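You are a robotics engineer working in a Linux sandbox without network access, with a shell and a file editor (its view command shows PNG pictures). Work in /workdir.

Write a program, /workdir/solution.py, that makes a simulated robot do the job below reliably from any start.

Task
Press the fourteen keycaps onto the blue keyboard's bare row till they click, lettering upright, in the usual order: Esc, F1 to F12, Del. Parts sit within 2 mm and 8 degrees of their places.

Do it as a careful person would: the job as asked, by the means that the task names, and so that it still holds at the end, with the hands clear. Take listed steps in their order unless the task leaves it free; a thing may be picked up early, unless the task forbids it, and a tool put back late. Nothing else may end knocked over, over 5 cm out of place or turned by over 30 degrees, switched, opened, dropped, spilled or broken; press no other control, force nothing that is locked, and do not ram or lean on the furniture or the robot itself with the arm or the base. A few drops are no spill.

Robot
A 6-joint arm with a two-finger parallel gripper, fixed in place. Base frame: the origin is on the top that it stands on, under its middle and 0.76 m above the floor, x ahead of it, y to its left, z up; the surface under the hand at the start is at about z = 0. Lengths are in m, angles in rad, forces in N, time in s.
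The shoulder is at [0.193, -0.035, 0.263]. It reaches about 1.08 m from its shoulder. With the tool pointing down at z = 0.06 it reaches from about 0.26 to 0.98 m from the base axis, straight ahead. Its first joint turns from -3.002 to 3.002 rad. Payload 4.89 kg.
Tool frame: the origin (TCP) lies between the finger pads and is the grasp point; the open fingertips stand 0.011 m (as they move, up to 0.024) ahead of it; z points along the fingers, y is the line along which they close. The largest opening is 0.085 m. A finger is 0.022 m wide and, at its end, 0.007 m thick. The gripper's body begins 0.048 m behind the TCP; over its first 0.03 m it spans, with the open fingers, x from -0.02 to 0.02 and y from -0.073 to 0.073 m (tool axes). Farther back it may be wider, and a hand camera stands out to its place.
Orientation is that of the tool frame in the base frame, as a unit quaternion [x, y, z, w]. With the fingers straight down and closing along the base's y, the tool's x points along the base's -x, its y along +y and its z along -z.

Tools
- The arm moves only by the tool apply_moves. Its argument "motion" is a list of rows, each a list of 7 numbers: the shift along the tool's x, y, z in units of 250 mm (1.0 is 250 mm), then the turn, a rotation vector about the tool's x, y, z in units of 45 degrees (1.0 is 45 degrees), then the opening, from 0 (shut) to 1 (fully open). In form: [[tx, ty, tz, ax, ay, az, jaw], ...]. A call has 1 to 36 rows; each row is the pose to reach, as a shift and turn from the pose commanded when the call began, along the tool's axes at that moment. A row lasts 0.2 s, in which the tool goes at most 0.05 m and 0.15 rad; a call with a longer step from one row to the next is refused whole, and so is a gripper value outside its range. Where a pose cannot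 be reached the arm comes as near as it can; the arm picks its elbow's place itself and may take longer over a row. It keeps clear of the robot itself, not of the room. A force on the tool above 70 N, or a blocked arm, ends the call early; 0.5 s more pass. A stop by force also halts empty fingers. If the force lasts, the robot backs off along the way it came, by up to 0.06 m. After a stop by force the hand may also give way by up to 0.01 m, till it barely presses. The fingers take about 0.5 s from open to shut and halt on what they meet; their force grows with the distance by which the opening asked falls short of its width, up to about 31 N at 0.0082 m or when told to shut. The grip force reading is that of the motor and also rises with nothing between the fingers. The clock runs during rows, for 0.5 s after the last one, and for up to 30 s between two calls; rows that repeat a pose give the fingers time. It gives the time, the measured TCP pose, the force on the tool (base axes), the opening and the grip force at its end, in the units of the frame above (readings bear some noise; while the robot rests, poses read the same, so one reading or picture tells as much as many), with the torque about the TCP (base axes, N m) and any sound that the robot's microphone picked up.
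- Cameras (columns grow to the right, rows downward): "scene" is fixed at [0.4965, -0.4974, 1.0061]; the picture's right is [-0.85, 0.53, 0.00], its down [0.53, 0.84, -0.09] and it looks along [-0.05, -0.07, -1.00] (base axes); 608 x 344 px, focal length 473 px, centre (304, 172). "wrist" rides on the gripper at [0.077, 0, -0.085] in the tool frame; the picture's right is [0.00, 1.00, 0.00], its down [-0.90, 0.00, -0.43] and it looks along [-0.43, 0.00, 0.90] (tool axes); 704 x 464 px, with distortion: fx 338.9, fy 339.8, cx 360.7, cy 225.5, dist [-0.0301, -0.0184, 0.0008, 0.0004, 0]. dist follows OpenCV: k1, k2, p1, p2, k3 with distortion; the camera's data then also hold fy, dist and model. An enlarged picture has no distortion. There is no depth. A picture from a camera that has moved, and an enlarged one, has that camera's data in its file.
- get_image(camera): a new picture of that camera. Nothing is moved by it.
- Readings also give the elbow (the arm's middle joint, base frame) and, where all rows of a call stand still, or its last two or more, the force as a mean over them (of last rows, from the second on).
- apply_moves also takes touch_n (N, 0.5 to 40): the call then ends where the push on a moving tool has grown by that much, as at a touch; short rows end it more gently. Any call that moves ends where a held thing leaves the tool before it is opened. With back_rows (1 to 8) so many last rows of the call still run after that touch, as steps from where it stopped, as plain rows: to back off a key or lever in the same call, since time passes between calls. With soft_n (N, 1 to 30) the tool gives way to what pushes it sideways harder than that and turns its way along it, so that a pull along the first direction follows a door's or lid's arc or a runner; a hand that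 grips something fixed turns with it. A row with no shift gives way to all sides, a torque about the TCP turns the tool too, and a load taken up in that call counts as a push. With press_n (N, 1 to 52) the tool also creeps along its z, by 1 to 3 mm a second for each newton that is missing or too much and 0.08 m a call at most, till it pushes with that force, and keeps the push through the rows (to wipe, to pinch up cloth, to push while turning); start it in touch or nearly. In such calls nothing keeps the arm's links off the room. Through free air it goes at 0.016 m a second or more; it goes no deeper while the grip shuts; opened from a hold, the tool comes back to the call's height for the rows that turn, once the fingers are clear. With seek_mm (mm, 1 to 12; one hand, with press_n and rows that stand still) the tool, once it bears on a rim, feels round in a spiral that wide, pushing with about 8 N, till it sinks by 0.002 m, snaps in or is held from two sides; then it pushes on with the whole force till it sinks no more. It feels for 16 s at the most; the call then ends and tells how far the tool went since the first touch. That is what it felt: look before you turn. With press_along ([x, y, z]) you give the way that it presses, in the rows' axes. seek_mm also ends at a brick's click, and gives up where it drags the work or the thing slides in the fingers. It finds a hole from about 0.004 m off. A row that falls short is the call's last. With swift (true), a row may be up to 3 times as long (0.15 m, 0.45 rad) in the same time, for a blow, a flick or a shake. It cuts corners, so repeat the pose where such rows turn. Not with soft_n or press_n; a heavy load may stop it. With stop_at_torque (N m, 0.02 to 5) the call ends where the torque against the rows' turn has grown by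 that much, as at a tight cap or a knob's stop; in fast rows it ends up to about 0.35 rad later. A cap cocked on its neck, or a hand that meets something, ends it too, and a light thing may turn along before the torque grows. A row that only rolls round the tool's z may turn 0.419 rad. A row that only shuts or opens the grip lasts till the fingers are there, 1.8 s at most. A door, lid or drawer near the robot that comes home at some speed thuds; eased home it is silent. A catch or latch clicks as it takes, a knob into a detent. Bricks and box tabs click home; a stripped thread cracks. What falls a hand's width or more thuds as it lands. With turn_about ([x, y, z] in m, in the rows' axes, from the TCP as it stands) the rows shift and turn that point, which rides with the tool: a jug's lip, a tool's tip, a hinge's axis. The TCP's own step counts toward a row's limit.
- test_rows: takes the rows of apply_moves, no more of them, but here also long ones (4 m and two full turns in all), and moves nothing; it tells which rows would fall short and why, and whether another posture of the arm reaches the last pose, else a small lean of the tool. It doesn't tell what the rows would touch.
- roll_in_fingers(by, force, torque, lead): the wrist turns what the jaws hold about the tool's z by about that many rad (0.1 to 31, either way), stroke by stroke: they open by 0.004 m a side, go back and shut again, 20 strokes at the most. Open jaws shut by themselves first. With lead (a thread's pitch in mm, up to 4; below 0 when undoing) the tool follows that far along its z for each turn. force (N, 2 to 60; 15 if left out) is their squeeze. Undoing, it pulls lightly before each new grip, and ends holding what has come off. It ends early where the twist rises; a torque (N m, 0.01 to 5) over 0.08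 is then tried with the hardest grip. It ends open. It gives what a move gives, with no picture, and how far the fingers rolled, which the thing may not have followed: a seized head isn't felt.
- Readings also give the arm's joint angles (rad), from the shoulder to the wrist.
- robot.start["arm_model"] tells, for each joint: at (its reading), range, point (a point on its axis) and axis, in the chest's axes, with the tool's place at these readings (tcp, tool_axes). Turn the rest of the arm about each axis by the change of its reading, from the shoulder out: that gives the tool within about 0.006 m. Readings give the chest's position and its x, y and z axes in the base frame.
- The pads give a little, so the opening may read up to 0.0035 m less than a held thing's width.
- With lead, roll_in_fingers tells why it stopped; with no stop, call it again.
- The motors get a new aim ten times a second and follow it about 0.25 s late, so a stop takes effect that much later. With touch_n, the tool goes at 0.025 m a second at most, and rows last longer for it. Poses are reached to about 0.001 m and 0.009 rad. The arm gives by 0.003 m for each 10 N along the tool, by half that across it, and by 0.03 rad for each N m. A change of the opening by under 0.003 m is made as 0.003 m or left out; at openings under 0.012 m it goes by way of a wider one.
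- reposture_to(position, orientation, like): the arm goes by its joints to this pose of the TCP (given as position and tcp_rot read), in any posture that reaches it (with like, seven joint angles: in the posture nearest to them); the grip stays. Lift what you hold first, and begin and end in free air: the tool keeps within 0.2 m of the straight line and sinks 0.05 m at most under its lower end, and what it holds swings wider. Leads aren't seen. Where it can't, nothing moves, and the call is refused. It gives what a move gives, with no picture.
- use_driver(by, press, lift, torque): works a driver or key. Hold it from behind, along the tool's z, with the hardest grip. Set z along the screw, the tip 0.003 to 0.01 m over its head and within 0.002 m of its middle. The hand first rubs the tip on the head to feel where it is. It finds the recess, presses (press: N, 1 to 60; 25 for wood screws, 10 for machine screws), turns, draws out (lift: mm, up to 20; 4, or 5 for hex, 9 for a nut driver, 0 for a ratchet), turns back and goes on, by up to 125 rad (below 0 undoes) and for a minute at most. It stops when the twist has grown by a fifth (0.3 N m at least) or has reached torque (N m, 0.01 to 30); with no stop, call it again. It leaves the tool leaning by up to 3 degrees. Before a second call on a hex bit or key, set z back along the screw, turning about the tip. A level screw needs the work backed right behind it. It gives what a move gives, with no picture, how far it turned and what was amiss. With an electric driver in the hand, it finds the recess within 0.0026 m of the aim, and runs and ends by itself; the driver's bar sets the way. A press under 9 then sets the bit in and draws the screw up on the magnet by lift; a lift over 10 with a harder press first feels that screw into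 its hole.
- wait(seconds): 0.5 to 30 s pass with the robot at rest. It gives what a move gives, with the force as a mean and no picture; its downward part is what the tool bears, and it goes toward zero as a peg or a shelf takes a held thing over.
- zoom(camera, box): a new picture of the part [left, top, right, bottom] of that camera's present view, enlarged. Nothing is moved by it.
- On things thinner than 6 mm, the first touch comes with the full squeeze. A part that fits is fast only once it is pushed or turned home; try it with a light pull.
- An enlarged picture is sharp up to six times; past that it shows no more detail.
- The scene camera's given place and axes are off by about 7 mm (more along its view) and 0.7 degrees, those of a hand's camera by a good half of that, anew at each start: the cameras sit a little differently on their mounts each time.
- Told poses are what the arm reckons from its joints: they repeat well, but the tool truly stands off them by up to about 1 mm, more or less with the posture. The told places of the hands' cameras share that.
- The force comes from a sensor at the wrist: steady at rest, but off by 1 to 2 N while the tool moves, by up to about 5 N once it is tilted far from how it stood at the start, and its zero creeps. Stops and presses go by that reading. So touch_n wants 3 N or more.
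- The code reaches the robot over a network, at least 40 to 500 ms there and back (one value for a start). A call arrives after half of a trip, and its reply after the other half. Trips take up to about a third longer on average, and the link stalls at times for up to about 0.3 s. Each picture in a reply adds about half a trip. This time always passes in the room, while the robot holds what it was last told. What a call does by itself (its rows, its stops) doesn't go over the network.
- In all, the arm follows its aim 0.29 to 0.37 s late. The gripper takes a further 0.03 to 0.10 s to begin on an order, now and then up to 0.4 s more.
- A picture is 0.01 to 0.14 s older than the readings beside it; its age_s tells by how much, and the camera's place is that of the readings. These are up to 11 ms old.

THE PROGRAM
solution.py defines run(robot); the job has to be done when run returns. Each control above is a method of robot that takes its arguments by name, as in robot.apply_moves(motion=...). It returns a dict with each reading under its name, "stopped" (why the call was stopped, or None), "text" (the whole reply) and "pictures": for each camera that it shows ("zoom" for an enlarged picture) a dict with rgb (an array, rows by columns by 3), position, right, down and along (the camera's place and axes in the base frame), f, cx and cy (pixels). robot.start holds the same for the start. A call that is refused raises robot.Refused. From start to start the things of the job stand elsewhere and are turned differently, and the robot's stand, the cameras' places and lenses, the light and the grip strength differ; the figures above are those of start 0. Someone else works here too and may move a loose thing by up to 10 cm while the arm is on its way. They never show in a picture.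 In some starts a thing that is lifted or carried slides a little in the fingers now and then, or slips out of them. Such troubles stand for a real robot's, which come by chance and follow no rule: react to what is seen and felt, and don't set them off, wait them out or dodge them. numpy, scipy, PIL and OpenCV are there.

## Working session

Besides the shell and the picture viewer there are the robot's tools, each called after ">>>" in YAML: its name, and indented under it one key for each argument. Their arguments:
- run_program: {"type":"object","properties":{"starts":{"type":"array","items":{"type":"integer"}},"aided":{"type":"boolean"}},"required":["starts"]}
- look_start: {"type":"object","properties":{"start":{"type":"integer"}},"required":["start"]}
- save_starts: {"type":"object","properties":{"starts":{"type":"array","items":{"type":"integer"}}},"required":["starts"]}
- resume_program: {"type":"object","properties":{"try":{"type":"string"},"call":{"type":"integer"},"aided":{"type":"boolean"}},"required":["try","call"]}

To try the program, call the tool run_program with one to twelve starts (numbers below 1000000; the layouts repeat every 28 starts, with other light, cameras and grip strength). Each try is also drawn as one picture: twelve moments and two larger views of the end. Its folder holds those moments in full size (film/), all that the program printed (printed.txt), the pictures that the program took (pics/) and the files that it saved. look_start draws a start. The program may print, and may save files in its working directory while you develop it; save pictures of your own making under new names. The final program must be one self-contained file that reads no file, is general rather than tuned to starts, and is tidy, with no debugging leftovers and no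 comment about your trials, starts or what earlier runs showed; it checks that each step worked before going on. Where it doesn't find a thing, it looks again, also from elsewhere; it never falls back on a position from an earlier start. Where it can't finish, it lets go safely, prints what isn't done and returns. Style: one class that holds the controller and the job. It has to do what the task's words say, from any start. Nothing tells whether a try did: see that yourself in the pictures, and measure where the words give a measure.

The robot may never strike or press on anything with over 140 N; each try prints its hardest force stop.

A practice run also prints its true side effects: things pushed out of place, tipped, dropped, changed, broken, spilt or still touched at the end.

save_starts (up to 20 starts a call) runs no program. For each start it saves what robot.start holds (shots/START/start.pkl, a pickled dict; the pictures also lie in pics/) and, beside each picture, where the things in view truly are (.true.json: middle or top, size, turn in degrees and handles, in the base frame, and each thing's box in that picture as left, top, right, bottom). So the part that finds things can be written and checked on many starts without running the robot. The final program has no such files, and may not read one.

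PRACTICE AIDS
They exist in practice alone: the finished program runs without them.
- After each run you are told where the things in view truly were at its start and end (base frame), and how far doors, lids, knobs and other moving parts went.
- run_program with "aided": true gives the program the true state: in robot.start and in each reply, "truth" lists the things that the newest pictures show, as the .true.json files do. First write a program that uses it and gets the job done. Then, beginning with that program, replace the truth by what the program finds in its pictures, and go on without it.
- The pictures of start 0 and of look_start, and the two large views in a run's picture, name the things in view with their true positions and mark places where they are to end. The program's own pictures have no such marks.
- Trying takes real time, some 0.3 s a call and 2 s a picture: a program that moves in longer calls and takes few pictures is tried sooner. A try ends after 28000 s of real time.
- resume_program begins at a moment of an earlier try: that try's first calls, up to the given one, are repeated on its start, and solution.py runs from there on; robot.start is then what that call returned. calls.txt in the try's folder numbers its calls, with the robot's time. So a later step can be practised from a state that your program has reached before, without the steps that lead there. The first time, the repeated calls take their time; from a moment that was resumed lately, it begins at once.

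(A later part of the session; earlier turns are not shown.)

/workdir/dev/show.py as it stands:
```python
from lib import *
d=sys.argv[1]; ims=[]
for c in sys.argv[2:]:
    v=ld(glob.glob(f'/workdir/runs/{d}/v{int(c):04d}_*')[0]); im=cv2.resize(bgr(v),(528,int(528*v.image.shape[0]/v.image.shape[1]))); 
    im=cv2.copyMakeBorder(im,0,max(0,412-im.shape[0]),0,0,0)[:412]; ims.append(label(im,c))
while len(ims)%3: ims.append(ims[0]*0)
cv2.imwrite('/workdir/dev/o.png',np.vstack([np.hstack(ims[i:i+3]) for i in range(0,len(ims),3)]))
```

```bash
cd /workdir; cat src/a_head.py src/b_vision.py | head -520
```

```text
"""Press the fourteen keycaps onto the bare row of the blue keyboard, from Esc to Del.

Poses are 4x4 matrices in the base frame, and most helpers take stacks of them. A cap's frame lies
in the middle of its foot, x along its lettering and z through its top. The row's frame lies in the
middle of the bare row, x from Esc to Del, at the level of a seated cap's foot.
"""
import base64
import itertools
import zlib
from collections import defaultdict
from types import SimpleNamespace

import cv2
import numpy as np
from numpy.linalg import inv, norm
from scipy import ndimage
from scipy.optimize import least_squares
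from scipy.spatial.transform import Rotation

# The keyboard, its caps and their surroundings (m).
LABELS = ['Esc'] + [f'F{n}' for n in range(1, 13)] + ['Del']
TUMBLED = -1                                # stands for the number of a cap whose lettering faces away
SEATS = 0.01905 * np.array([-7.5, -6, -5, -4, -3, -1.5, -0.5, 0.5, 1.5, 3, 4, 5, 6, 7.5])
CASE = (-0.163, 0.163, -0.125, 0.019)       # left, right, front, back in the row's frame
KEYS = (-0.153, 0.153, -0.117, -0.021)
ROW_HEIGHT, CASE_HEIGHT, KEYS_HEIGHT = 0.0243, 0.0183, 0.033
CAP_FOOT, CAP_TOP, CAP_HEIGHT = 0.0182, 0.0143, 0.0116
CORNERS = np.array([(x * side / 2, y * side / 2, z) for side, z in ((CAP_FOOT, 0), (CAP_TOP, CAP_HEIGHT))
                    for x, y in ((1, 1), (-1, 1), (-1, -1), (1, -1))])
TRAY_FLOOR, TRAY_RIM = 0.004, 0.007
LEDGES = np.array([0, TRAY_FLOOR, CASE_HEIGHT, 0.022, 0.026, 0.03, KEYS_HEIGHT, 0.036])   # where a cap may come to lie

# The desk stands in a corner, with a bench along its other side and a shelf over the back of that.
DESK_LENGTH, DESK_WIDTH = 0.88, 0.57
BENCH_STEPS = [(0.0, 0.021), (0.03, 0.08), (0.11, 0.19)]    # beyond its edge, height kept free
SHELF_DEPTH, SHELF_HEIGHT = 0.24, 0.39

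# The lettering of the caps: 14 patches of 44 x 44 cells with five shades of ink.
LETTER_CELL = 0.0003
LETTERS = np.frombuffer(zlib.decompress(base64.b64decode('''
@LETTERS@
''')), np.uint8).reshape(14, 44, 44).astype(np.float32) / 4
INKED = ndimage.binary_dilation(LETTERS.any(0), iterations=2)

# The arm and the hand (m, rad).
SHOULDER = np.array([0.06, 0.0, 0.263])
SIDE_STEP, UPPER_ARM, FOREARM, WRIST, HAND = 0.134, 0.425, 0.3922, 0.1, 0.2421
JOINT_LOW = np.array([-2.9, -0.75, -1.0, -1.1, 0.32, -3.055])
JOINT_HIGH = np.array([2.9, 1.9, 4.0, 4.7, 2.82, 3.055])
LEAST_SPAN, MOST_SPAN = 0.152, 0.815        # from the shoulder to the wrist
STAND = np.array([                          # middles and half sizes of its plate, its mast and the arm's foot
    [(0, -0.041, 0.05), (0.155, 0.18, 0.06)], [(-0.09, -0.17, 0.5), (0.025, 0.025, 0.5)],
    [(0.06, 0, 0.2), (0.06, 0.06, 0.12)]])
FULL_OPENING, TIP, PAD_FLAT, PAD_CORNER = 0.085, 0.0244, 0.007, 0.004
HAND_BALLS = np.array(                      # x, y, z in the tool's frame, and radius
    [(0, side * y, z, 0.018) for side in (-1, 1) for y, z in ((.03, -.02), (.05, -.05), (.052, -.075))]
    + [(0, 0, -0.08, 0.035), (-0.042, 0, -0.1, 0.028), (0.082, 0, -0.099, 0.024)]
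    + [(0, 0, z, 0.044) for z in (-0.12, -0.16, -0.2, -0.24, -0.275)])
ARM_RADII = [0.048] * 3 + [0.065] * 4 + [0.058] * 3 + [0.052] * 3   # wrist, forearm's ends, upper arm, forearm

# How the job is done (m, N).
GRIP_HEIGHT = 0.004         # of the fingertips over the foot of a held cap
OPEN, RELEASE = 0.027, 0.024
HOVER = 0.05
TOUCH, FIRM_PUSH, HARDEST_PUSH = 4.0, 30.0, 50.0
TIPPING_TURN = 1.2          # turns a tumbled cap over onto its next face
LIKELY, LEGIBLE, SURE = 0.75, 0.85, 0.95    # scores of a reading
FINGER_LINE = 255           # the fingers show below this line of the wrist camera's picture
MAP_CELL, MAP_HALF = 0.002, 1.4
UP = np.array([0.0, 0.0, 1.0])


# ---------------------------------------------------------------------------------- geometry

def pose(position=(0, 0, 0), turn=(0, 0, 0)):
    """The poses with these positions and rotation vectors."""
    position, turn = np.broadcast_arrays(np.array(position, float), np.array(turn, float))
    result = np.zeros(position.shape[:-1] + (4, 4))
    matrices = Rotation.from_rotvec(turn.reshape(-1, 3).copy()).as_matrix()
    result[..., :3, :3] = matrices.reshape(position.shape + (3,))
    result[..., :3, 3] = position
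    result[..., 3, 3] = 1
    return result


def spin(angle, axis=UP):
    return pose(turn=np.multiply.outer(angle, axis))


def lifted(poses, height):
    return pose(np.multiply.outer(height, UP)) @ poses


def turn_of(poses):
    return Rotation.from_matrix(poses[..., :3, :3]).as_rotvec()


def place_of(poses):
    return poses[..., :3, 3]


def apply(poses, points):
    return np.asarray(points) @ poses[..., :3, :3].swapaxes(-1, -2) + poses[..., None, :3, 3]


def gap(first, second):
    """The distance and the angle between poses."""
    step = inv(first) @ second
    return norm(place_of(step), axis=-1), norm(turn_of(step), axis=-1)


def between(first, second, shares):
    step = inv(first) @ second
    return first @ pose(np.multiply.outer(shares, place_of(step)), np.multiply.outer(shares, turn_of(step)))


def unit(vectors):
    return vectors / np.maximum(norm(vectors, axis=-1, keepdims=True), 1e-9)


def dot(first, second):
    return (first * second).sum(-1)


def ring(count):
    angles = np.arange(count) * 2 * np.pi / count
    return np.c_[np.cos(angles), np.sin(angles), np.zeros(count)]


def lattice(count, cell):
    """A square of points round the origin, laid out as a picture seen from above."""
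    x, y = np.meshgrid(*[(np.arange(count) - (count - 1) / 2) * cell] * 2)
    return np.stack([x, -y, 0 * x], -1)


def within(points, box, margin=0.0):
    x, y = points[..., 0], points[..., 1]
    return (x > box[0] - margin) & (x < box[1] + margin) & (y > box[2] - margin) & (y < box[3] + margin)


# ---------------------------------------------------------------------------------- the arm

def arm_for(tools):
    """Joint angles (elbow up), the middles of balls that fill the arm and its leeway to its limits (m)."""
    x, z = tools[..., :3, 0], tools[..., :3, 2]
    last = place_of(tools) - HAND * z - SHOULDER
    radius = np.maximum(norm(last[..., :2], axis=-1), SIDE_STEP)
    base = np.arctan2(last[..., 1], last[..., 0]) - np.arcsin(SIDE_STEP / radius)
    ahead = np.stack([np.cos(base), np.sin(base), 0 * base], -1)
    left = np.cross(UP, ahead)
    link = unit(np.cross(z, left))
    middle = last - WRIST * link
    out, high = dot(middle, ahead), middle[..., 2]
    cosine = (out ** 2 + high ** 2 - UPPER_ARM ** 2 - FOREARM ** 2) / (2 * UPPER_ARM * FOREARM)
    elbow = np.arccos(np.clip(cosine, -1, 1))
    upper = np.arctan2(out, high) - np.arctan2(FOREARM * np.sin(elbow), UPPER_ARM + FOREARM * np.cos(elbow))
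    angles = np.stack([base, upper, elbow,
                       upper + elbow - np.arctan2(-link[..., 2], dot(link, ahead)),
                       np.arctan2(dot(z, np.cross(left, link)), dot(z, left)),
                       np.arctan2(dot(z, np.cross(x, link)), -dot(link, x))], -1)
    leeway = np.min([0.2 * np.minimum(angles - JOINT_LOW, JOINT_HIGH - angles).min(-1), radius - SIDE_STEP - 0.02,
                     np.hypot(out, np.maximum(high, 0)) - LEAST_SPAN, MOST_SPAN - np.hypot(out, high)], 0)
    bend = UPPER_ARM * (np.sin(upper)[..., None] * ahead + np.cos(upper)[..., None] * UP)
    end = middle - SIDE_STEP * left
    balls = ([middle - side * left for side in (-0.02, 0.03, 0.08, SIDE_STEP)]
             + [bend + side * left for side in (-0.02, 0.07, 0.16)]
             + [share * bend + SIDE_STEP * left for share in (0.3, 0.5, 0.75)]
             + [bend + share * (end - bend) for share in (0.25, 0.5, 0.75)])
    return angles, SHOULDER + np.stack(balls, -2), leeway


def strain(tools):
    """What it costs to work so near to the arm's limits."""
    return 1.3 * (1 - np.sqrt(np.clip(arm_for(tools)[2] / 0.03, 0, 1)))


def tool_for(angles):
    """The tool's poses at these joint angles."""
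    base, upper, elbow, pitch, lean, roll = np.moveaxis(angles, -1, 0)
    y_axis = (0, 1, 0)
    return (pose(SHOULDER) @ spin(base) @ pose((0, SIDE_STEP, 0)) @ spin(upper, y_axis)
            @ pose(UP * UPPER_ARM) @ spin(elbow, y_axis) @ pose(UP * FOREARM) @ spin(-pitch, y_axis)
            @ pose((WRIST, 0, 0)) @ spin(-lean - np.pi / 2, (1, 0, 0)) @ spin(roll + np.pi) @ pose(UP * HAND))


def finger_points(opening):
    """Points on the outline of the fingers' lower ends, in the tool's frame."""
    pad = [(x, thick, TIP - back) for thick in (0.0005, 0.004, 0.0075)
           for x, back in ((0, 0), (.0035, 0), (.007, 0), (.01, .0012), (.011, .004), (.011, .012))]
    link = [(x, thick, TIP - back) for x in (0, 0.0075) for thick, back in ((.011, .007), (.014, .01), (.017, .024))]
    points = np.array(pad + link) + (0, opening / 2, 0)
    return np.vstack([points * (x, y, 1) for x in (-1, 1) for y in (-1, 1)])


def leaning(lean, pivot):
    """Poses in which the pads' ends just touch a face (z into it), their point `pivot` over its middle."""
    height = PAD_CORNER + (PAD_FLAT - abs(pivot)) * abs(np.sin(lean))
    return (pose(np.outer(-height, UP)) @ spin(lean, (0, 1, 0))
            @ pose(np.c_[-pivot, 0 * pivot, np.full_like(pivot, PAD_CORNER - TIP)]))


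def pushes_on(cap):
    """The poses in which the shut fingers bear on the middle of a cap's top, and how awkward each is."""
    turn, lean = np.array(list(itertools.product(
        np.arange(16) * np.pi / 8, np.radians([0, -15, 15, -25, 25, -35, 35, 45, 55])))).T
    top = cap @ pose(UP * CAP_HEIGHT) @ spin(turn) @ spin(np.pi, (0, 1, 0))
    return top @ leaning(lean, -PAD_FLAT * np.sign(lean)), 0.2 * (lean != 0) + (lean / 0.7) ** 2


def grips_on(cap):
    """The ways to take a cap by two opposite sides.

    The hand may lean about its closing line, and that line may be askew to the sides, as the cap
    turns into line when the fingers shut. Gives the tool's poses, the cap's pose in the tool once
    it is held, the openings needed and how awkward each grip is.
    """
    quarter, lean, skew = np.array(list(itertools.product(
        np.arange(4) * np.pi / 2, np.radians(np.arange(-10, 56, 5)), np.radians([0, -15, 15, -28, 28])))).T
    across = (cap @ spin(quarter))[:, :3, 1]
    down = unit(across * across[:, 2:] - UP)
    square = pose(np.tile(middle_of(cap), (len(lean), 1)))
    square[:, :3, :3] = np.stack([np.cross(across, down), across, down], -1)
    hand = pose(UP * (CAP_HEIGHT / 2 - GRIP_HEIGHT)) @ leaning(lean, -PAD_FLAT * np.clip(lean / 0.45, -1, 1))
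    held = inv(square @ hand) @ cap
    usable = abs(across[:, 2]) < 0.55
    slant = abs(lean_of(held) - 0.15) / 0.6
    cost = slant * np.minimum(slant, 1.4) + 3.5 * (skew != 0) + 4 * abs(skew) + 4 * abs(across[:, 2])
    return SimpleNamespace(tool=(square @ spin(skew) @ hand)[usable], held=held[usable],
                           opening=(OPEN + 0.012 * abs(skew))[usable], cost=cost[usable])


def middle_of(cap):
    return apply(cap, [UP * CAP_HEIGHT / 2])[0]


def lean_of(held):
    """How far the hand leans against a cap that is held so; above zero its camera is over the cap."""
    return np.arctan2(held[..., 0, 2], -held[..., 2, 2])


def tip_height(held):
    """How far the pads end above the foot of a cap that is held so."""
    corners = [(x, 0, TIP - PAD_CORNER) for x in (-PAD_FLAT, PAD_FLAT)]
    return apply(inv(held), corners)[..., 2].min(-1) - PAD_CORNER


# ---------------------------------------------------------------------------------- pictures

def view_of(picture, mount=np.eye(4)):
    """A picture with its camera, whose told pose is corrected by `mount`."""
    axes = Rotation.from_matrix(np.column_stack([picture[key] for key in ('right', 'down', 'along')]))
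    told = pose(picture['position'], axes.as_rotvec())
    lens = np.array([[picture['f'], 0, picture['cx'] - 0.5],
                     [0, picture.get('fy', picture['f']), picture['cy'] - 0.5], [0, 0, 1]])
    return SimpleNamespace(image=np.asarray(picture['rgb'], np.float32), told=told, pose=told @ mount,
                           lens=lens, distortion=np.array(picture.get('dist', np.zeros(5)), float))


def project(view, points):
    local = apply(inv(view.pose), points)
    x, y = np.moveaxis(local[..., :2] / np.maximum(local[..., 2:], 1e-3), -1, 0)
    k1, k2, p1, p2, k3 = view.distortion
    square = np.minimum(x * x + y * y, 2.0)
    gain = 1 + square * (k1 + square * (k2 + square * k3))
    bent = np.stack([x * gain + 2 * p1 * x * y + p2 * (square + 2 * x * x),
                     y * gain + 2 * p2 * x * y + p1 * (square + 2 * y * y)], -1)
    return bent * view.lens.diagonal()[:2] + view.lens[:2, 2]


def on_level(view, pixels, level):
    """Where the lines of sight through these pixels meet a level plane."""
    if len(pixels) == 0:
        return np.zeros((0, 3))
    flat = cv2.undistortPoints(np.array(pixels, float)[:, None], view.lens, view.distortion)[:, 0]
    rays = np.c_[flat, np.ones(len(flat))] @ view.pose[:3, :3].T
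    return place_of(view.pose) + rays * (level - view.pose[2, 3]) / np.minimum(rays[:, 2:], -1e-3)


def sample(view, image, points):
    """The values of an image of this view at a lattice of points; zero outside the picture."""
    pixels = project(view, points).astype(np.float32)
    values = cv2.remap(np.asarray(image, np.float32), pixels.reshape(-1, *pixels.shape[-2:]), None, cv2.INTER_LINEAR)
    return values.reshape(pixels.shape[:-1] + image.shape[2:])


def pixels_per_metre(view, point):
    return view.lens[0, 0] / max(apply(inv(view.pose), [point])[0, 2], 0.05)


def channels(view, blur=0.8):
    return np.moveaxis(cv2.GaussianBlur(view.image, (0, 0), blur) + 4, -1, 0)


def blobs(view, mask, level, least, most):
    """The pixel centres of the mask's patches that lie whole in the picture and have such areas (m2)."""
    _, _, stats, centres = cv2.connectedComponentsWithStats(mask.astype(np.uint8))
    whole = (stats[:, :2] > 0).all(1) & (stats[:, :2] + stats[:, 2:4] < mask.shape[::-1]).all(1)
    whole &= stats[:, 4] > 8
    areas = stats[whole, 4] / [pixels_per_metre(view, p) ** 2 for p in on_level(view, centres[whole], level)]
    return centres[whole][(areas > least) & (areas < most)]


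def warmth_of(view):
    """How far each pixel tends to red rather than blue, and how bright it is."""
    red, green, blue = channels(view)
    return np.log(red / blue), green


def largest_part(mask):
    """The largest patch of a mask, together with those that lie close by it."""
    parts, _ = ndimage.label(ndimage.binary_opening(mask, iterations=2))
    mask = (parts > 0) & (np.bincount(parts.ravel())[parts] > 400)
    parts, _ = ndimage.label(ndimage.binary_dilation(mask, iterations=10))
    return parts * mask == 1 + np.bincount(parts[mask], minlength=2)[1:].argmax()


def find_desk(view, level):
    """The wooden desk in a picture that shows both its sides, or None.

    It stands lengthwise between a light wall and a dark bench. Gives a frame with y from the wall
    toward the bench and x toward the open end, and the box that the desk fills in that frame.
    """
    red, green, blue = channels(view)
    warmth, _ = warmth_of(view)
    brown = (red > 1.06 * green) & (red < 1.6 * green) & (red > 45)
    wood = largest_part(brown & (warmth > np.median(warmth) + 0.25))
    if wood.sum() < 3000:
        return None
    grey = np.median(warmth[~wood])
    wood = largest_part(brown & (warmth > grey + 0.65 * (np.median(warmth[wood]) - grey)))
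    outline = np.argwhere(wood & ~ndimage.binary_erosion(wood))[:, ::-1]
    inner = ((outline > 2) & (outline < np.array(wood.shape[::-1]) - 3)).all(1)
    quarter = 360
    rim, outward = on_level(view, outline, level), ring(4 * quarter)
    depth = outward @ rim.T
    extent = np.quantile(depth, 0.98, axis=1)
    on_side = np.exp(-((depth - extent[:, None]) / 0.006) ** 2) * inner
    length, width = on_side.sum(1), extent + np.roll(extent, 2 * quarter)
    fit = np.sqrt(length * np.roll(length, 2 * quarter)) * np.exp(-((width - DESK_WIDTH) / 0.12) ** 2)
    wall = fit.argmax()
    if fit[wall] < 30:
        return None
    lightness = (sample(view, green, rim + 0.025 * outward[:, None]) * on_side).sum(1) / (length + 1)
    wall = max(wall, wall - 2 * quarter, key=lambda side: lightness[side])
    wall, front, bench = (wall + quarter * np.arange(3)) % len(outward)
    box = np.array([extent[front] - DESK_LENGTH, extent[front], -extent[wall], extent[bench]])
    return spin(front / quarter * np.pi / 2), box


def find_keyboard(view, around, reach):
    """The row's rough pose by the keyboard's blue case and grey keys, searched round a point, or None."""
    red, green, blue = channels(view)
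    cell, size = 0.004, 111
    points = around + lattice(2 * int(reach / cell) + size, cell)
    colours = np.dstack([(blue > 1.15 * green) & (blue > 1.35 * red), red < 1.4 * blue])
    seen = sample(view, colours, points - UP * (ROW_HEIGHT - CASE_HEIGHT))
    best, found = 0.45, None
    for turned in spin(np.radians(np.arange(0, 360, 3))):
        local = apply(inv(turned), lattice(size, cell))
        keys = within(local, KEYS)
        case = within(local, CASE) & ~keys
        rest = within(local, CASE, 0.02) & ~case
        model = np.dstack([case / case.sum() - rest / rest.sum(), 0.35 * keys / keys.sum()])
        scores = cv2.matchTemplate(seen, model.astype(np.float32), cv2.TM_CCORR)
        _, score, _, (column, line) = cv2.minMaxLoc(scores)
        if score > best:
            best, found = score, pose(points[line + size // 2, column + size // 2]) @ turned
    return found


def find_stems(view, level):
    """The pixels of the red stems of bare switches."""
    red, green, blue = channels(view, 0.6)
    redness = np.minimum(red - green, red - 2 * green + blue) / (red + 15)
    return blobs(view, ndimage.binary_fill_holes(redness > 0.22), level, 20e-6, 110e-6)


def match_stems(view, row, bare):
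    """Pairs the stems in view with the bare seats of a row that is known roughly.

    Gives the row that fits them best, the seats' numbers and the stems' pixels.
    """
    pixels = find_stems(view, row[2, 3])
    pixels = pixels[(pixels[:, 1] < FINGER_LINE) | (abs(pixels[:, 0] - view.lens[0, 2]) > 130)]
    best, pairs = 0.5, (row, np.zeros(0, int), np.zeros((0, 2)))
    for rise, angle in itertools.product(np.linspace(-0.03, 0.03, 13), np.linspace(-0.08, 0.08, 11)):
        trial = lifted(row, rise) @ spin(angle)
        local = apply(inv(trial), on_level(view, pixels, trial[2, 3]))
        offsets = (local[:, 0] + 1j * local[:, 1])[:, None] - SEATS[bare]
        for shift in offsets[abs(offsets) < 0.035]:
            misses = abs(offsets - shift)
            score = np.maximum(1 - (misses.min(0) / 0.005) ** 2, 0).sum()
            score -= 10 * abs(shift) + 10 * abs(rise) + abs(angle)
            if score > best:
                hit = misses.min(0) < 0.004
                best = score
                pairs = trial @ pose((shift.real, shift.imag, 0)), np.array(bare)[hit], pixels[misses.argmin(0)[hit]]
    return pairs


def ink_of(view, point):
    """How much darker than their surroundings the thin strokes in a picture are."""
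    scale = pixels_per_metre(view, point)
    green = cv2.GaussianBlur(view.image[..., 1], (0, 0), max(0.7, 0.0001 * scale)) + 4
    brush = cv2.getStructuringElement(cv2.MORPH_ELLIPSE, (2 * round(0.0013 * scale) + 1,) * 2)
    return 1 - green / cv2.morphologyEx(green, cv2.MORPH_CLOSE, brush)


def standard(patches, blur):
    patches = ndimage.gaussian_filter(patches * INKED, blur, axes=(-2, -1)).reshape(*patches.shape[:-2], -1)
    patches = patches - patches.mean(-1, keepdims=True)
    return patches / np.maximum(patches.std(-1, keepdims=True), 0.05)


def align_lettering(view, ink, cap, number, slack):
    """Refines a cap's pose by its lettering; `slack` is how far it may tilt about its x and y."""
    nudge = np.array([1e-4, 1e-4, 4e-4, 0.02, 0.02, 0.02])
    trials = pose(*np.split(np.vstack([np.zeros(6), np.diag(nudge)]), 2, axis=1))
    firmness = (nudge / [0.02, 0.02, 0.01, *slack, 1.0]) ** 2
    top, grid = cap @ pose(UP * CAP_HEIGHT), lattice(44, LETTER_CELL).reshape(-1, 3)
    moved = np.zeros(6)
    for blur in (2.0, 2.0, 2.0, 1.3, 1.3, 1.3, 0.8, 0.8, 0.8, 0.8):
        wanted = standard(LETTERS[number], blur)
        seen = standard(sample(view, ink, apply(top @ trials, grid).reshape(-1, 44, 44, 3)), blur)
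        slope = seen[1:] - seen[0]
        step = np.linalg.solve(0.1 * slope @ slope.T + np.diag(firmness),
                               0.1 * slope @ (wanted - seen[0]) - firmness * moved)
        step /= max(1, abs(step).max() / 10)
        moved += step
        top = top @ pose(*np.split(step * nudge, 2))
    return SimpleNamespace(number=number, pose=top @ pose(-UP * CAP_HEIGHT), score=(wanted * seen[0]).mean())


def drawn_to(view, cap, height):
    """A reading is least sure along the line of sight: draws it toward a likely height of the cap's foot."""
    ray = apply(cap, [UP * CAP_HEIGHT])[0] - place_of(view.pose)
    miss = height - cap[2, 3]
    return pose(0.7 * miss * ray / ray[2]) @ cap if abs(miss) < 0.0035 else cap


def read_cap(view, guess, slack=(0.002, 0.002), turns=np.arange(36) * np.pi / 18, numbers=range(len(LABELS))):
    """The best reading of a cap that lies near `guess` and about as tilted: number, pose and score."""
    def coarse(patch):
        return cv2.GaussianBlur(cv2.resize(patch, None, fx=0.5, fy=0.5, interpolation=cv2.INTER_AREA), (0, 0), 0.7)

    ink = ink_of(view, place_of(guess))
    small = {number: coarse(LETTERS[number])[1:-1] for number in numbers}
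    grid = lattice(112, LETTER_CELL) + UP * CAP_HEIGHT
    peaks = []
    for frame in guess @ spin(turns):
        patch = coarse(sample(view, ink, apply(frame, grid)))
        patch[::2, ::2] += 0.05
        for number, letters in small.items():
            _, score, _, (column, line) = cv2.minMaxLoc(cv2.matchTemplate(patch, letters, cv2.TM_CCOEFF_NORMED))
            peaks.append((score, number, frame, 2 * LETTER_CELL * np.array([column - 17, 18 - line, 0])))
    _, number, frame, offset = max(peaks, key=lambda peak: peak[0])
    readings = [align_lettering(view, ink, frame @ pose(offset), number, slack)]
    seen = standard(sample(view, ink, apply(readings[0].pose, lattice(44, LETTER_CELL) + UP * CAP_HEIGHT)), 0.8)
    for rival in np.argsort(standard(LETTERS, 0.8) @ seen)[-4:]:
        if rival != number and rival in numbers:
            readings.append(align_lettering(view, ink, frame @ pose(offset), rival, slack))
    return max(readings, key=lambda reading: reading.score)


def read_tumbled(view, place, ledges):
    """The best fit of a cap that lies on its top or its side, near a place and on one of these levels.

    The face that it turns up is pale, the rest of its outline may be so too, and its socket is dark.
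    """
    cell, eye = 0.0005, place_of(view.pose)
    pale = sample(view, cv2.GaussianBlur(view.image.min(-1), (0, 0), 1.5) + 4, place + lattice(101, cell))
    pale = np.clip(pale / np.quantile(pale[34:-34, 34:-34], 0.85), 0.55, 0.85)
    pale[::2, ::2] += 0.01
    points = np.vstack([CORNERS, CORNERS[:4] / 3]) * (0.975, 0.975, 1)
    on_side = np.pi / 2 + np.arctan2((CAP_FOOT - CAP_TOP) / 2, CAP_HEIGHT)
    ways = [(np.pi, [0, 1, 2, 3], 18), (on_side, [1, 2, 6, 5], 72)]
    fits = []
    for (tilt, face, turns), ledge in itertools.product(ways, ledges):
        lying = spin(tilt, (0, 1, 0)) @ pose(-UP * CAP_HEIGHT / 2)
        rise = ledge - apply(lying, CORNERS)[:, 2].min() - place[2]
        for cap in pose(place + rise * (place - eye) / (place - eye)[2]) @ spin(np.arange(turns) * np.pi / 36) @ lying:
            rays = apply(cap, points) - eye
            cells = (eye + rays * (place - eye)[2] / rays[:, 2:] - place)[:, :2] * (1, -1) / cell + 50
            corner = cells.min(0) - 5
            cells = np.round(8 * (cells - corner)).astype(np.int32)
            for shade in (0, 0.5, 1):
                model = np.zeros(np.minimum(cells.max(0)[::-1] // 8 + 6, 90), np.float32)
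                parts = [(cells[:8], shade), (cells[face], 1), (cells[8:], 0)]
                for part, value in parts[:2 + (cap[:3, 2] @ rays[0] > 0)]:
                    cv2.fillConvexPoly(model, cv2.convexHull(part), value, shift=3)
                _, score, _, found = cv2.minMaxLoc(cv2.matchTemplate(pale, model, cv2.TM_CCOEFF_NORMED))
                shift = pose((*(found - corner) * (cell, -cell), 0))
                fits.append(SimpleNamespace(number=TUMBLED, pose=shift @ cap, score=score))
    return max(fits, key=lambda fit: fit.score)
```

```bash
cd /workdir; python3 dev/show.py runs/043_start2 1270 1271 2>&1 | tail -3; cat src/c_job.py | sed -n 1,400p
```

```text
    v=ld(glob.glob(f'/workdir/runs/{d}/v{int(c):04d}_*')[0]); im=cv2.resize(bgr(v),(528,int(528*v.image.shape[0]/v.image.shape[1])));
         ~~~~~~~~~~~~~~~~~~~~~~~~~~~~~~~~~~~~~~~~~~~~~~~^^^
IndexError: list index out of range
# ---------------------------------------------------------------------------------- the job

class KeycapFitter:
    """Moves the arm, keeps what is known of the desk and fits the caps one by one.

    A step that goes wrong raises RuntimeError; `persist` then gets the hand clear and starts over.
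    """

    def __init__(self, robot):
        self.robot = robot
        self.clicked = False
        self.note(robot.start)
        self.aim = self.tool                    # the pose that the arm was last told
        self.opening = OPEN
        self.eye = inv(self.tool) @ view_of(robot.start['pictures']['wrist']).told
        self.mount = np.eye(4)                  # how the wrist camera sits off its told pose
        self.tones = None                       # warmth of grey and of wood, brightness of wood
        self.desk = self.bounds = self.row = self.middle = None
        self.level = 0.0                        # of the desk's top
        self.wood = np.zeros((round(2 * MAP_HALF / MAP_CELL),) * 2, np.float32)   # votes for bare wood
        self.relief = np.zeros_like(self.wood)  # how high things stand over the desk
        self.barred = []                        # joint angles that the arm would not take
        self.loose = {}                         # poses of the loose caps, by number
        self.tumbled_score = 0.0                # of the reading of the tumbled one among them
        self.tried = defaultdict(list)          # the grips tried on each cap
        self.held = self.carried = None         # pose of the held cap in the tool's frame, and its number
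        self.hold_width = None                  # the opening of a grip, as long as it is fit for seating
        self.troubled = False                   # whether the last step went wrong
        self.seated = set()

    # ------------------------------------------------------------------ moving

    def note(self, reply):
        self.tool = pose(reply['position'], Rotation.from_quat(reply['tcp_rot']).as_rotvec())
        self.force = np.array(reply.get('mean force', reply['force']))
        self.width = reply['grip_width']
        self.clicked |= any(word in str(reply.get('heard')) for word in ('snap', 'click'))

    def move(self, poses, **options):
        """Goes through these poses and tells whether the arm was stopped."""
        for first in range(0, len(poses), 20):
            part = np.array(poses[first:first + 20])
            steps = inv(self.aim) @ part
            rows = np.c_[place_of(steps) / 0.25, turn_of(steps) / (np.pi / 4),
                         np.full(len(steps), self.opening / FULL_OPENING)]
            reply = self.robot.apply_moves(motion=rows.tolist(), **options)
            self.note(reply)
            self.aim = self.tool if reply['stopped'] else part[-1]
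            if self.held is not None and not self.gripping():
                self.held = None
                raise RuntimeError('it slipped out of the fingers')
            if reply['stopped']:
                return True
        return False

    def line_to(self, goal, step, start=None):
        start = self.aim if start is None else start
        distance, angle = gap(start, goal)
        count = int(max(distance / step, angle / 0.08)) + 1
        return list(between(start, goal, np.arange(1, count + 1) / count))

    def set_opening(self, opening):
        self.opening = opening
        self.move([self.aim] * 3)

    def settle(self):
        """In free air the arm stands near what it was told, which keeps that from drifting."""
        self.aim = self.tool if gap(self.aim, self.tool)[0] > 0.003 else between(self.aim, self.tool, 0.5)

    def rise(self, height):
        self.move(self.line_to(lifted(self.tool, height), 0.015) + [lifted(self.tool, height)])
        self.settle()

    def feel_down(self, goal, slow):
        """Comes down on `goal`, slowly for the last stretch, and tells whether it touched something."""
        above = lifted(goal, max(self.aim[2, 3] - goal[2, 3] - 0.012, slow))
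        near = lifted(goal, slow)
        poses = self.line_to(above, 0.02) + self.line_to(near, 0.02, above) + self.line_to(goal, 0.0012, near)
        return self.move(poses, touch_n=TOUCH)

    def travel(self, goal):
        """Goes to a pose in free air, by a way that is clear. If the arm meets something after all,
        it goes back as it came and keeps away from there."""
        for _ in range(3):
            way = np.array([self.aim, *self.route(goal), goal])
            if self.move(way[1:]):
                self.barred.append(arm_for(self.tool)[0])
                distance, angle = gap(way, self.tool)
                back = way[np.argmin(3 * distance + angle)::-1][:6]
                self.move(self.line_to(back[0], 0.03) + list(back))
                raise RuntimeError('the arm met something on its way')
            distance, angle = gap(self.tool, goal)
            self.settle()
            if distance < 0.004 and angle < 0.03:
                return
        self.barred.append(arm_for(goal)[0])
        raise RuntimeError('the arm does not get to its goal')

    # ------------------------------------------------------------------ keeping clear

    def cell_of(self, points):
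        cells = np.stack([MAP_HALF - points[..., 1], MAP_HALF + points[..., 0]]) / MAP_CELL
        return tuple(np.clip(cells.astype(int), 0, len(self.wood) - 1))

    def update_relief(self, without=None):
        """Maps how high things stand over the desk, leaving out one cap."""
        def cover(points, height):
            lines, columns = self.cell_of(points)
            cv2.fillConvexPoly(self.relief, cv2.convexHull(np.c_[columns, lines].astype(np.int32)), height)

        def stamp(frame, box, height):
            cover(apply(frame, [(x, y, 0) for x in box[:2] for y in box[2:]]), height)

        self.relief = np.where(self.wood < 0, np.float32(TRAY_RIM), np.float32(0))
        first, last, wall, bench = self.bounds
        stamp(self.desk, (last, last + 0.3, wall, bench), -0.001)
        for inset, height in BENCH_STEPS:
            stamp(self.desk, (first - 0.05, last + 0.05, bench + inset, bench + 0.25), height)
        for along in np.arange(first - 0.4, last + 0.4, 0.1):
            stamp(self.desk, (along, along + 0.1, wall - 0.3, wall), 2.0)
        stamp(self.row, CASE, CASE_HEIGHT)
        for number in range(len(SEATS)):
            height = ROW_HEIGHT + (CAP_HEIGHT if number in self.seated else 0.003)
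            stamp(self.seat(number), (-0.0065, 0.0065, -0.0065, 0.0065), height)
        stamp(self.row, KEYS, KEYS_HEIGHT)
        for number, cap in self.loose.items():
            if number != without:
                corners = apply(cap, CORNERS)
                cover(corners, corners[:, 2].max() - self.level)

    def height_over(self, points, least=-1.0):
        return points[..., 2] - self.level - np.maximum(self.relief[self.cell_of(points)], least)

    def can_stand(self, tools, margin=0.008):
        """Whether the arm reaches these poses with its wrist and the hand's body clear of things."""
        angles, arm, leeway = arm_for(tools)
        possible = leeway > min(margin, 0.005)
        for barred in self.barred:
            possible &= norm(angles - barred, axis=-1) > 0.2
        middles = np.concatenate([apply(tools[possible], HAND_BALLS[:, :3]), arm[possible]], -2)
        radii = np.r_[HAND_BALLS[:, 3], ARM_RADII] + margin
        x, y, z = np.moveaxis(apply(inv(self.desk), middles), -1, 0)
        back, _, wall, bench = self.bounds
        shelf = np.maximum([x - back - SHELF_DEPTH, bench + 0.02 - y, self.level + SHELF_HEIGHT - z], 0)
        room = np.min([x - back - 0.01, y - wall, norm(shelf, axis=0) - 0.01], 0) - radii
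        low = len(HAND_BALLS) + 4
        shell = radii[:low, None, None] * np.vstack([ring(10), unit(ring(6) - UP), -UP])
        heights = self.height_over(middles[:, :low, None] + shell, TRAY_RIM)
        stand = norm(np.maximum(abs(middles[:, :, None] - STAND[:, 0]) - STAND[:, 1], 0), axis=-1)
        stand[:, low:, 2] = np.inf
        own = stand.min(-1) - radii + margin
        possible[possible] = (room > 0).all(-1) & (own > 0).all(-1) & (heights > 0).all((-2, -1))
        return possible

    def finger_room(self, tools, opening):
        return self.height_over(apply(tools, finger_points(opening))).min(-1)

    def effort(self, tools):
        """What it costs to get to these poses and to work there."""
        return 0.1 * norm(arm_for(tools)[0] - arm_for(self.aim)[0], axis=-1) + strain(tools)

    def leg(self, start, goal):
        """The poses of a clear way between two poses, straight if it can be, or None."""
        shares = np.linspace(0, 1, 241)[:, None]
        ends = np.array([start, goal])
        first, last = arm_for(ends)[0]
        line = place_of(start) + shares * (place_of(goal) - place_of(start))
        inner = np.minimum(shares, 1 - shares)[:, 0]
        room = min(0.008, self.finger_room(ends, OPEN).min() - 0.001)
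        judged = slice(None) if self.can_stand(ends, 0).all() else inner > 0.1
        for arch, axes in itertools.product((0, 0.015, 0.05, 0.12), (slice(0, 3), slice(2, 3))):
            poses = tool_for(first + shares * (last - first))
            poses[:, axes, 3] = line[:, axes]
            poses[:, 2, 3] += arch * np.minimum(6 * inner, 1)
            turning = abs(np.diff(arm_for(poses)[0], axis=0)).max(1)
            if (turning.max() < 0.15 and self.can_stand(poses[judged], 0).all()
                    and self.finger_room(poses, OPEN).min() > room):
                distance, angle = gap(poses[:-1], poses[1:])
                rows = np.r_[0, np.cumsum(np.max([distance / 0.03, angle / 0.095, turning / 0.15], 0))]
                marks = np.linspace(0, rows[-1], int(rows[-1]) + 2)[1:-1]
                return list(poses[np.searchsorted(rows, marks)]) + [goal]
        return None

    def route(self, goal):
        direct = self.leg(self.aim, goal)
        if direct:
            return direct
        stops = np.concatenate([self.viewpoints(self.middle, distance) for distance in (0.25, 0.35, 0.45)])
        detour = self.effort(stops) + 0.1 * norm(arm_for(stops)[0] - arm_for(goal)[0], axis=-1)
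        for stop in stops[np.argsort(detour)[:60:2]]:
            there = self.leg(self.aim, stop)
            onward = there and self.leg(stop, goal)
            if onward:
                return there + onward
        raise RuntimeError('there is no clear way')

    def viewpoints(self, target, distance, slant=0.75):
        """Poses from which the wrist camera sees a point from above, clear of the fingers."""
        leans = pose(turn=np.vstack([0 * UP, 0.3 * ring(8), 0.6 * ring(10)]))
        tools = (leans[:, None] @ spin(np.arange(16) * np.pi / 8) @ spin(np.pi, (0, 1, 0))).reshape(-1, 4, 4)
        sight = self.eye[:3, :3] @ unit(np.array([0, -0.15, 1]))
        tools[:, :3, 3] = target - tools[:, :3, :3] @ (place_of(self.eye) + distance * sight)
        tools = tools[tools[:, 2, :3] @ sight < -np.cos(slant)]
        return tools[self.can_stand(tools, 0.04) & (self.finger_room(tools, FULL_OPENING) > 0.02)]

    def look_at(self, target, distance=0.27, line=0 * UP):
        """Takes a picture of a point from a handy side, if possible with a line running across it."""
        for slant in (0.65, 0.85, 1.05):
            tools = np.concatenate([self.viewpoints(target, distance * share, slant) for share in (1, 1.2)])
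            if len(tools):
                rays = target - place_of(tools @ self.eye)
                cost = self.effort(tools) + 0.8 * (1 + unit(rays)[:, 2]) + 2 * norm(rays, axis=1)
                cost -= (tools[:, :3, 1] @ line) ** 2
                self.travel(tools[cost.argmin()])
                return self.picture()
        return None

    # ------------------------------------------------------------------ finding things

    def picture(self):
        return view_of(self.robot.get_image(camera='wrist')['pictures']['wrist'], self.mount)

    def close_up(self, view, point):
        """An enlarged picture round a point that `view`, the present one, shows."""
        size = np.array([118, 92])
        corner = np.clip(project(view, [point])[0] - size / 2, 0, np.array(view.image.shape[1::-1]) - size)
        box = [int(value) for value in (*corner, *(corner + size))]
        return view_of(self.robot.zoom(camera='wrist', box=box)['pictures']['zoom'], self.mount)

    def seat(self, number):
        return self.row @ pose((SEATS[number], 0, 0))

    def bare(self):
        return [number for number in range(len(SEATS)) if number not in self.seated]

    def find_work(self):
        """Finds the desk and the keyboard roughly; if they are hidden, the arm draws back."""
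        for _ in range(4):
            view = view_of(self.robot.get_image(camera='scene')['pictures']['scene'])
            found = find_desk(view, self.level)
            if found:
                self.desk, self.bounds = found
                centre = apply(self.desk, [(*self.bounds.reshape(2, 2).mean(1), ROW_HEIGHT)])[0]
                self.row = find_keyboard(view, centre, 0.45)
            if self.row is not None:
                self.middle = apply(self.row, [(0, (CASE[2] + CASE[3]) / 2, -ROW_HEIGHT)])[0]
                self.update_relief()
                return
            back = tool_for(arm_for(self.aim)[0] + (0, -0.15, 0, -0.15, 0, 0))
            self.move(self.line_to(back, 0.03))
        raise RuntimeError('the keyboard was not found')

    def measure_desk(self):
        """Views the desk's open end from high up, till a picture bears out where it was thought to be."""
        for distance in (0.4, 0.4, 0.46, 0.35, 0.52):
            _, front, wall, bench = self.bounds
            target = apply(self.desk, [(front - 0.09, (wall + bench) / 2, self.level)])[0]
            view = self.look_at(target, distance, self.desk[:3, 1])
            if view is not None and self.outline_desk(view) and abs(self.bounds[1] - front) < 0.04:
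                return view
        raise RuntimeError('its sides were not found')

    def outline_desk(self, view):
        found = find_desk(view, self.level)
        if found is None or gap(found[0], self.desk)[1] > 0.3:
            return False
        self.desk, self.bounds = found
        self.update_relief()
        return True

    def find_row(self):
        """Looks the keyboard up and gives the view, the numbers of the bare seats in it and their pixels."""
        rough = self.row
        for offset in np.vstack([0 * UP, 0 * UP, 0.08 * ring(5)]):
            view = self.look_at(place_of(rough) + offset, 0.29, rough[:3, 0])
            found = None if view is None else find_keyboard(view, place_of(self.row), 0.2)
            if found is not None:
                rough, numbers, pixels = match_stems(view, found, self.bare())
                if len(numbers) > 0.8 * len(self.bare()):
                    self.row = rough
                    return view, numbers, pixels
        raise RuntimeError('the bare row was not found')

    def fit_row(self, sightings, calibrate):
        """Fits the row's pose to the stems as seen, and with `calibrate` the camera's mount as well."""
        def poses_of(values):
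            return self.mount @ pose(values[:3], values[3:6]), self.row @ pose(values[6:9], values[9] * UP)

        def misses(values):
            mount, row = poses_of(values)
            parts = [values / slack]
            for view, numbers, pixels in sightings:
                view.pose = view.told @ mount
                stems = apply(row, np.outer(SEATS[numbers], (1, 0, 0)))
                parts.append((project(view, stems) - pixels).ravel() / 0.6)
            return np.concatenate(parts)

        free = 1 if calibrate else 1e-3
        slack = np.r_[free * np.array([0.006] * 3 + [0.015] * 3), 0.05, 0.05, free * 0.05, 0.05]
        self.mount, self.row = poses_of(least_squares(misses, np.zeros(10), x_scale=slack, loss='soft_l1').x)
        self.level = self.row[2, 3] - ROW_HEIGHT
        self.middle = apply(self.row, [(0, (CASE[2] + CASE[3]) / 2, -ROW_HEIGHT)])[0]
        self.update_relief()

    def calibrate(self):
        """Views the bare row from five sides, which tells both its pose and how the camera sits."""
        overview = self.measure_desk()
        sightings, used = [self.find_row()], [self.tool]
        self.fit_row(sightings, calibrate=True)
        for _ in range(7):
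            tools = np.concatenate([self.viewpoints(place_of(self.row), distance, 0.62) for distance in (0.22, 0.27)])
            if len(sightings) == 5 or len(tools) == 0:
                break
            lean = np.min([norm((tools @ self.eye - other @ self.eye)[:, :3, 2], axis=1) for other in used], 0)
            turn = np.min([gap(other, tools)[1] for other in used], 0)
            self.travel(tools[np.argmax(lean + 0.4 * turn - 0.5 * self.effort(tools))])
            used.append(self.tool)
            view = self.picture()
            _, numbers, pixels = match_stems(view, self.row, self.bare())
            if len(numbers) >= 10:
                sightings.append((view, numbers, pixels))
                self.fit_row(sightings, calibrate=True)
        if len(sightings) < 3:
            raise RuntimeError('the camera could not be calibrated')
        overview.pose = overview.told @ self.mount
        self.outline_desk(overview)
        views = [view for view, _, _ in sightings]
        self.learn_tones(views)
        for view in views:
            self.map_desk(view)

    def learn_tones(self, views):
        """Learns what the grey keys and the wood round the keyboard look like in this light."""
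        points = lattice(100, 0.005)
        keys, around = within(points, KEYS, -0.005), within(points, CASE, 0.08) & ~within(points, CASE, 0.02)
        tones = np.array([sample(view, np.dstack(warmth_of(view)), apply(self.row, points)) for view in views])
        keys, around = (tones[:, part][tones[:, part, 1] > 0] for part in (keys, around))
        grey = np.median(keys[:, 0])
        wood = around[around[:, 0] > (grey + np.quantile(around[:, 0], 0.85)) / 2]
        self.tones = (grey, *np.median(wood, 0))

    def woodiness(self, view):
        """Per pixel: 0 for grey things and 1 for wood, and the brightness against that of wood."""
        warmth, brightness = warmth_of(view)
        grey, wood, wood_brightness = self.tones
        return (warmth - grey) / (wood - grey), brightness / wood_brightness

    def map_desk(self, view):
        """Notes where a picture shows bare wood or something grey."""
        woodiness, brightness = self.woodiness(view)
        votes = ((woodiness > 0.68) & (brightness > 0.3)) * 1.5 - (woodiness < 0.17)
        votes[FINGER_LINE:] = 0
        points = lattice(len(self.wood), MAP_CELL)
        lines, columns = self.cell_of(place_of(view.pose) + [(-0.4, 0.4, 0), (0.4, -0.4, 0)])
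        window = slice(*lines), slice(*columns)
        self.wood[window] += sample(view, votes, points[window] + self.level * UP)
        self.update_relief()

    def cap_places(self, view, known):
        """Where a picture shows something of a cap's colour and size, other than the known caps."""
        woodiness, brightness = self.woodiness(view)
        ground = ndimage.grey_opening(brightness, 61)
        cream = (woodiness < 0.62) & (woodiness + brightness / 4 > 0.42) & (brightness > np.maximum(1.4 * ground, 0.75))
        cream = ndimage.binary_fill_holes(ndimage.binary_closing(cream)).astype(np.uint8)
        for cap in known:
            cv2.fillConvexPoly(cream, cv2.convexHull(project(view, apply(cap, 1.15 * CORNERS)).astype(np.int32)), 0)
        pixels = blobs(view, ndimage.binary_opening(cream, iterations=2), self.level + 0.008, 90e-6, 1100e-6)
        pixels = pixels[within(pixels, (15, cream.shape[1] - 15, 15, FINGER_LINE))]
        places = on_level(view, pixels, self.level + 0.008)
        for box, height in ((CASE, CASE_HEIGHT + 0.011), (KEYS, KEYS_HEIGHT + 0.007)):
            raised = on_level(view, pixels, self.level + height)
            places = np.where(within(apply(inv(self.row), raised), box)[:, None], raised, places)
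        near = norm(places - place_of(view.pose), axis=1) < 0.45
        off_stand = (abs(places - STAND[0, 0]) > STAND[0, 1])[:, :2].any(1)
        return places[near & off_stand & within(apply(inv(self.desk), places), self.bounds)]

    def read(self, view, place):
        """Reads the loose cap whose middle lies near a place, however it lies; None if there is none."""
        close = self.close_up(view, place)
        guesses = pose(place, np.vstack([0 * UP, 0.45 * ring(6), 0.85 * ring(8)])) @ pose(-UP * CAP_HEIGHT / 2)
        reading = read_cap(close, guesses[0])
        if reading.score < SURE:
            tilted = max((read_cap(close, guess, slack=(0.5, 0.5)) for guess in guesses), key=lambda one: one.score)
            if tilted.score > max(reading.score + 0.01, LEGIBLE):
                return tilted
        if reading.score < LEGIBLE:
            misses = abs(self.level + LEDGES + 0.007 - place[2])
            tumbled = read_tumbled(close, place, self.level + LEDGES[misses < misses.min() + 0.008])
            on_desk = within(place_of(inv(self.desk) @ tumbled.pose), self.bounds, -0.004)
            return tumbled if on_desk and tumbled.score > LIKELY else None
        votes = np.sign(self.wood[self.cell_of(place_of(reading.pose) + 0.017 * ring(12))]).mean()
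        if abs(votes) > 0.6:
            reading.pose = drawn_to(close, reading.pose, self.level + TRAY_FLOOR * (votes < 0))
        return reading

    def register(self, reading):
        """Files a reading of a loose cap, in place of any other cap that was thought to lie there.
        Of the things that look like a tumbled cap, only the likeliest is kept."""
        if reading is None:
            return
```

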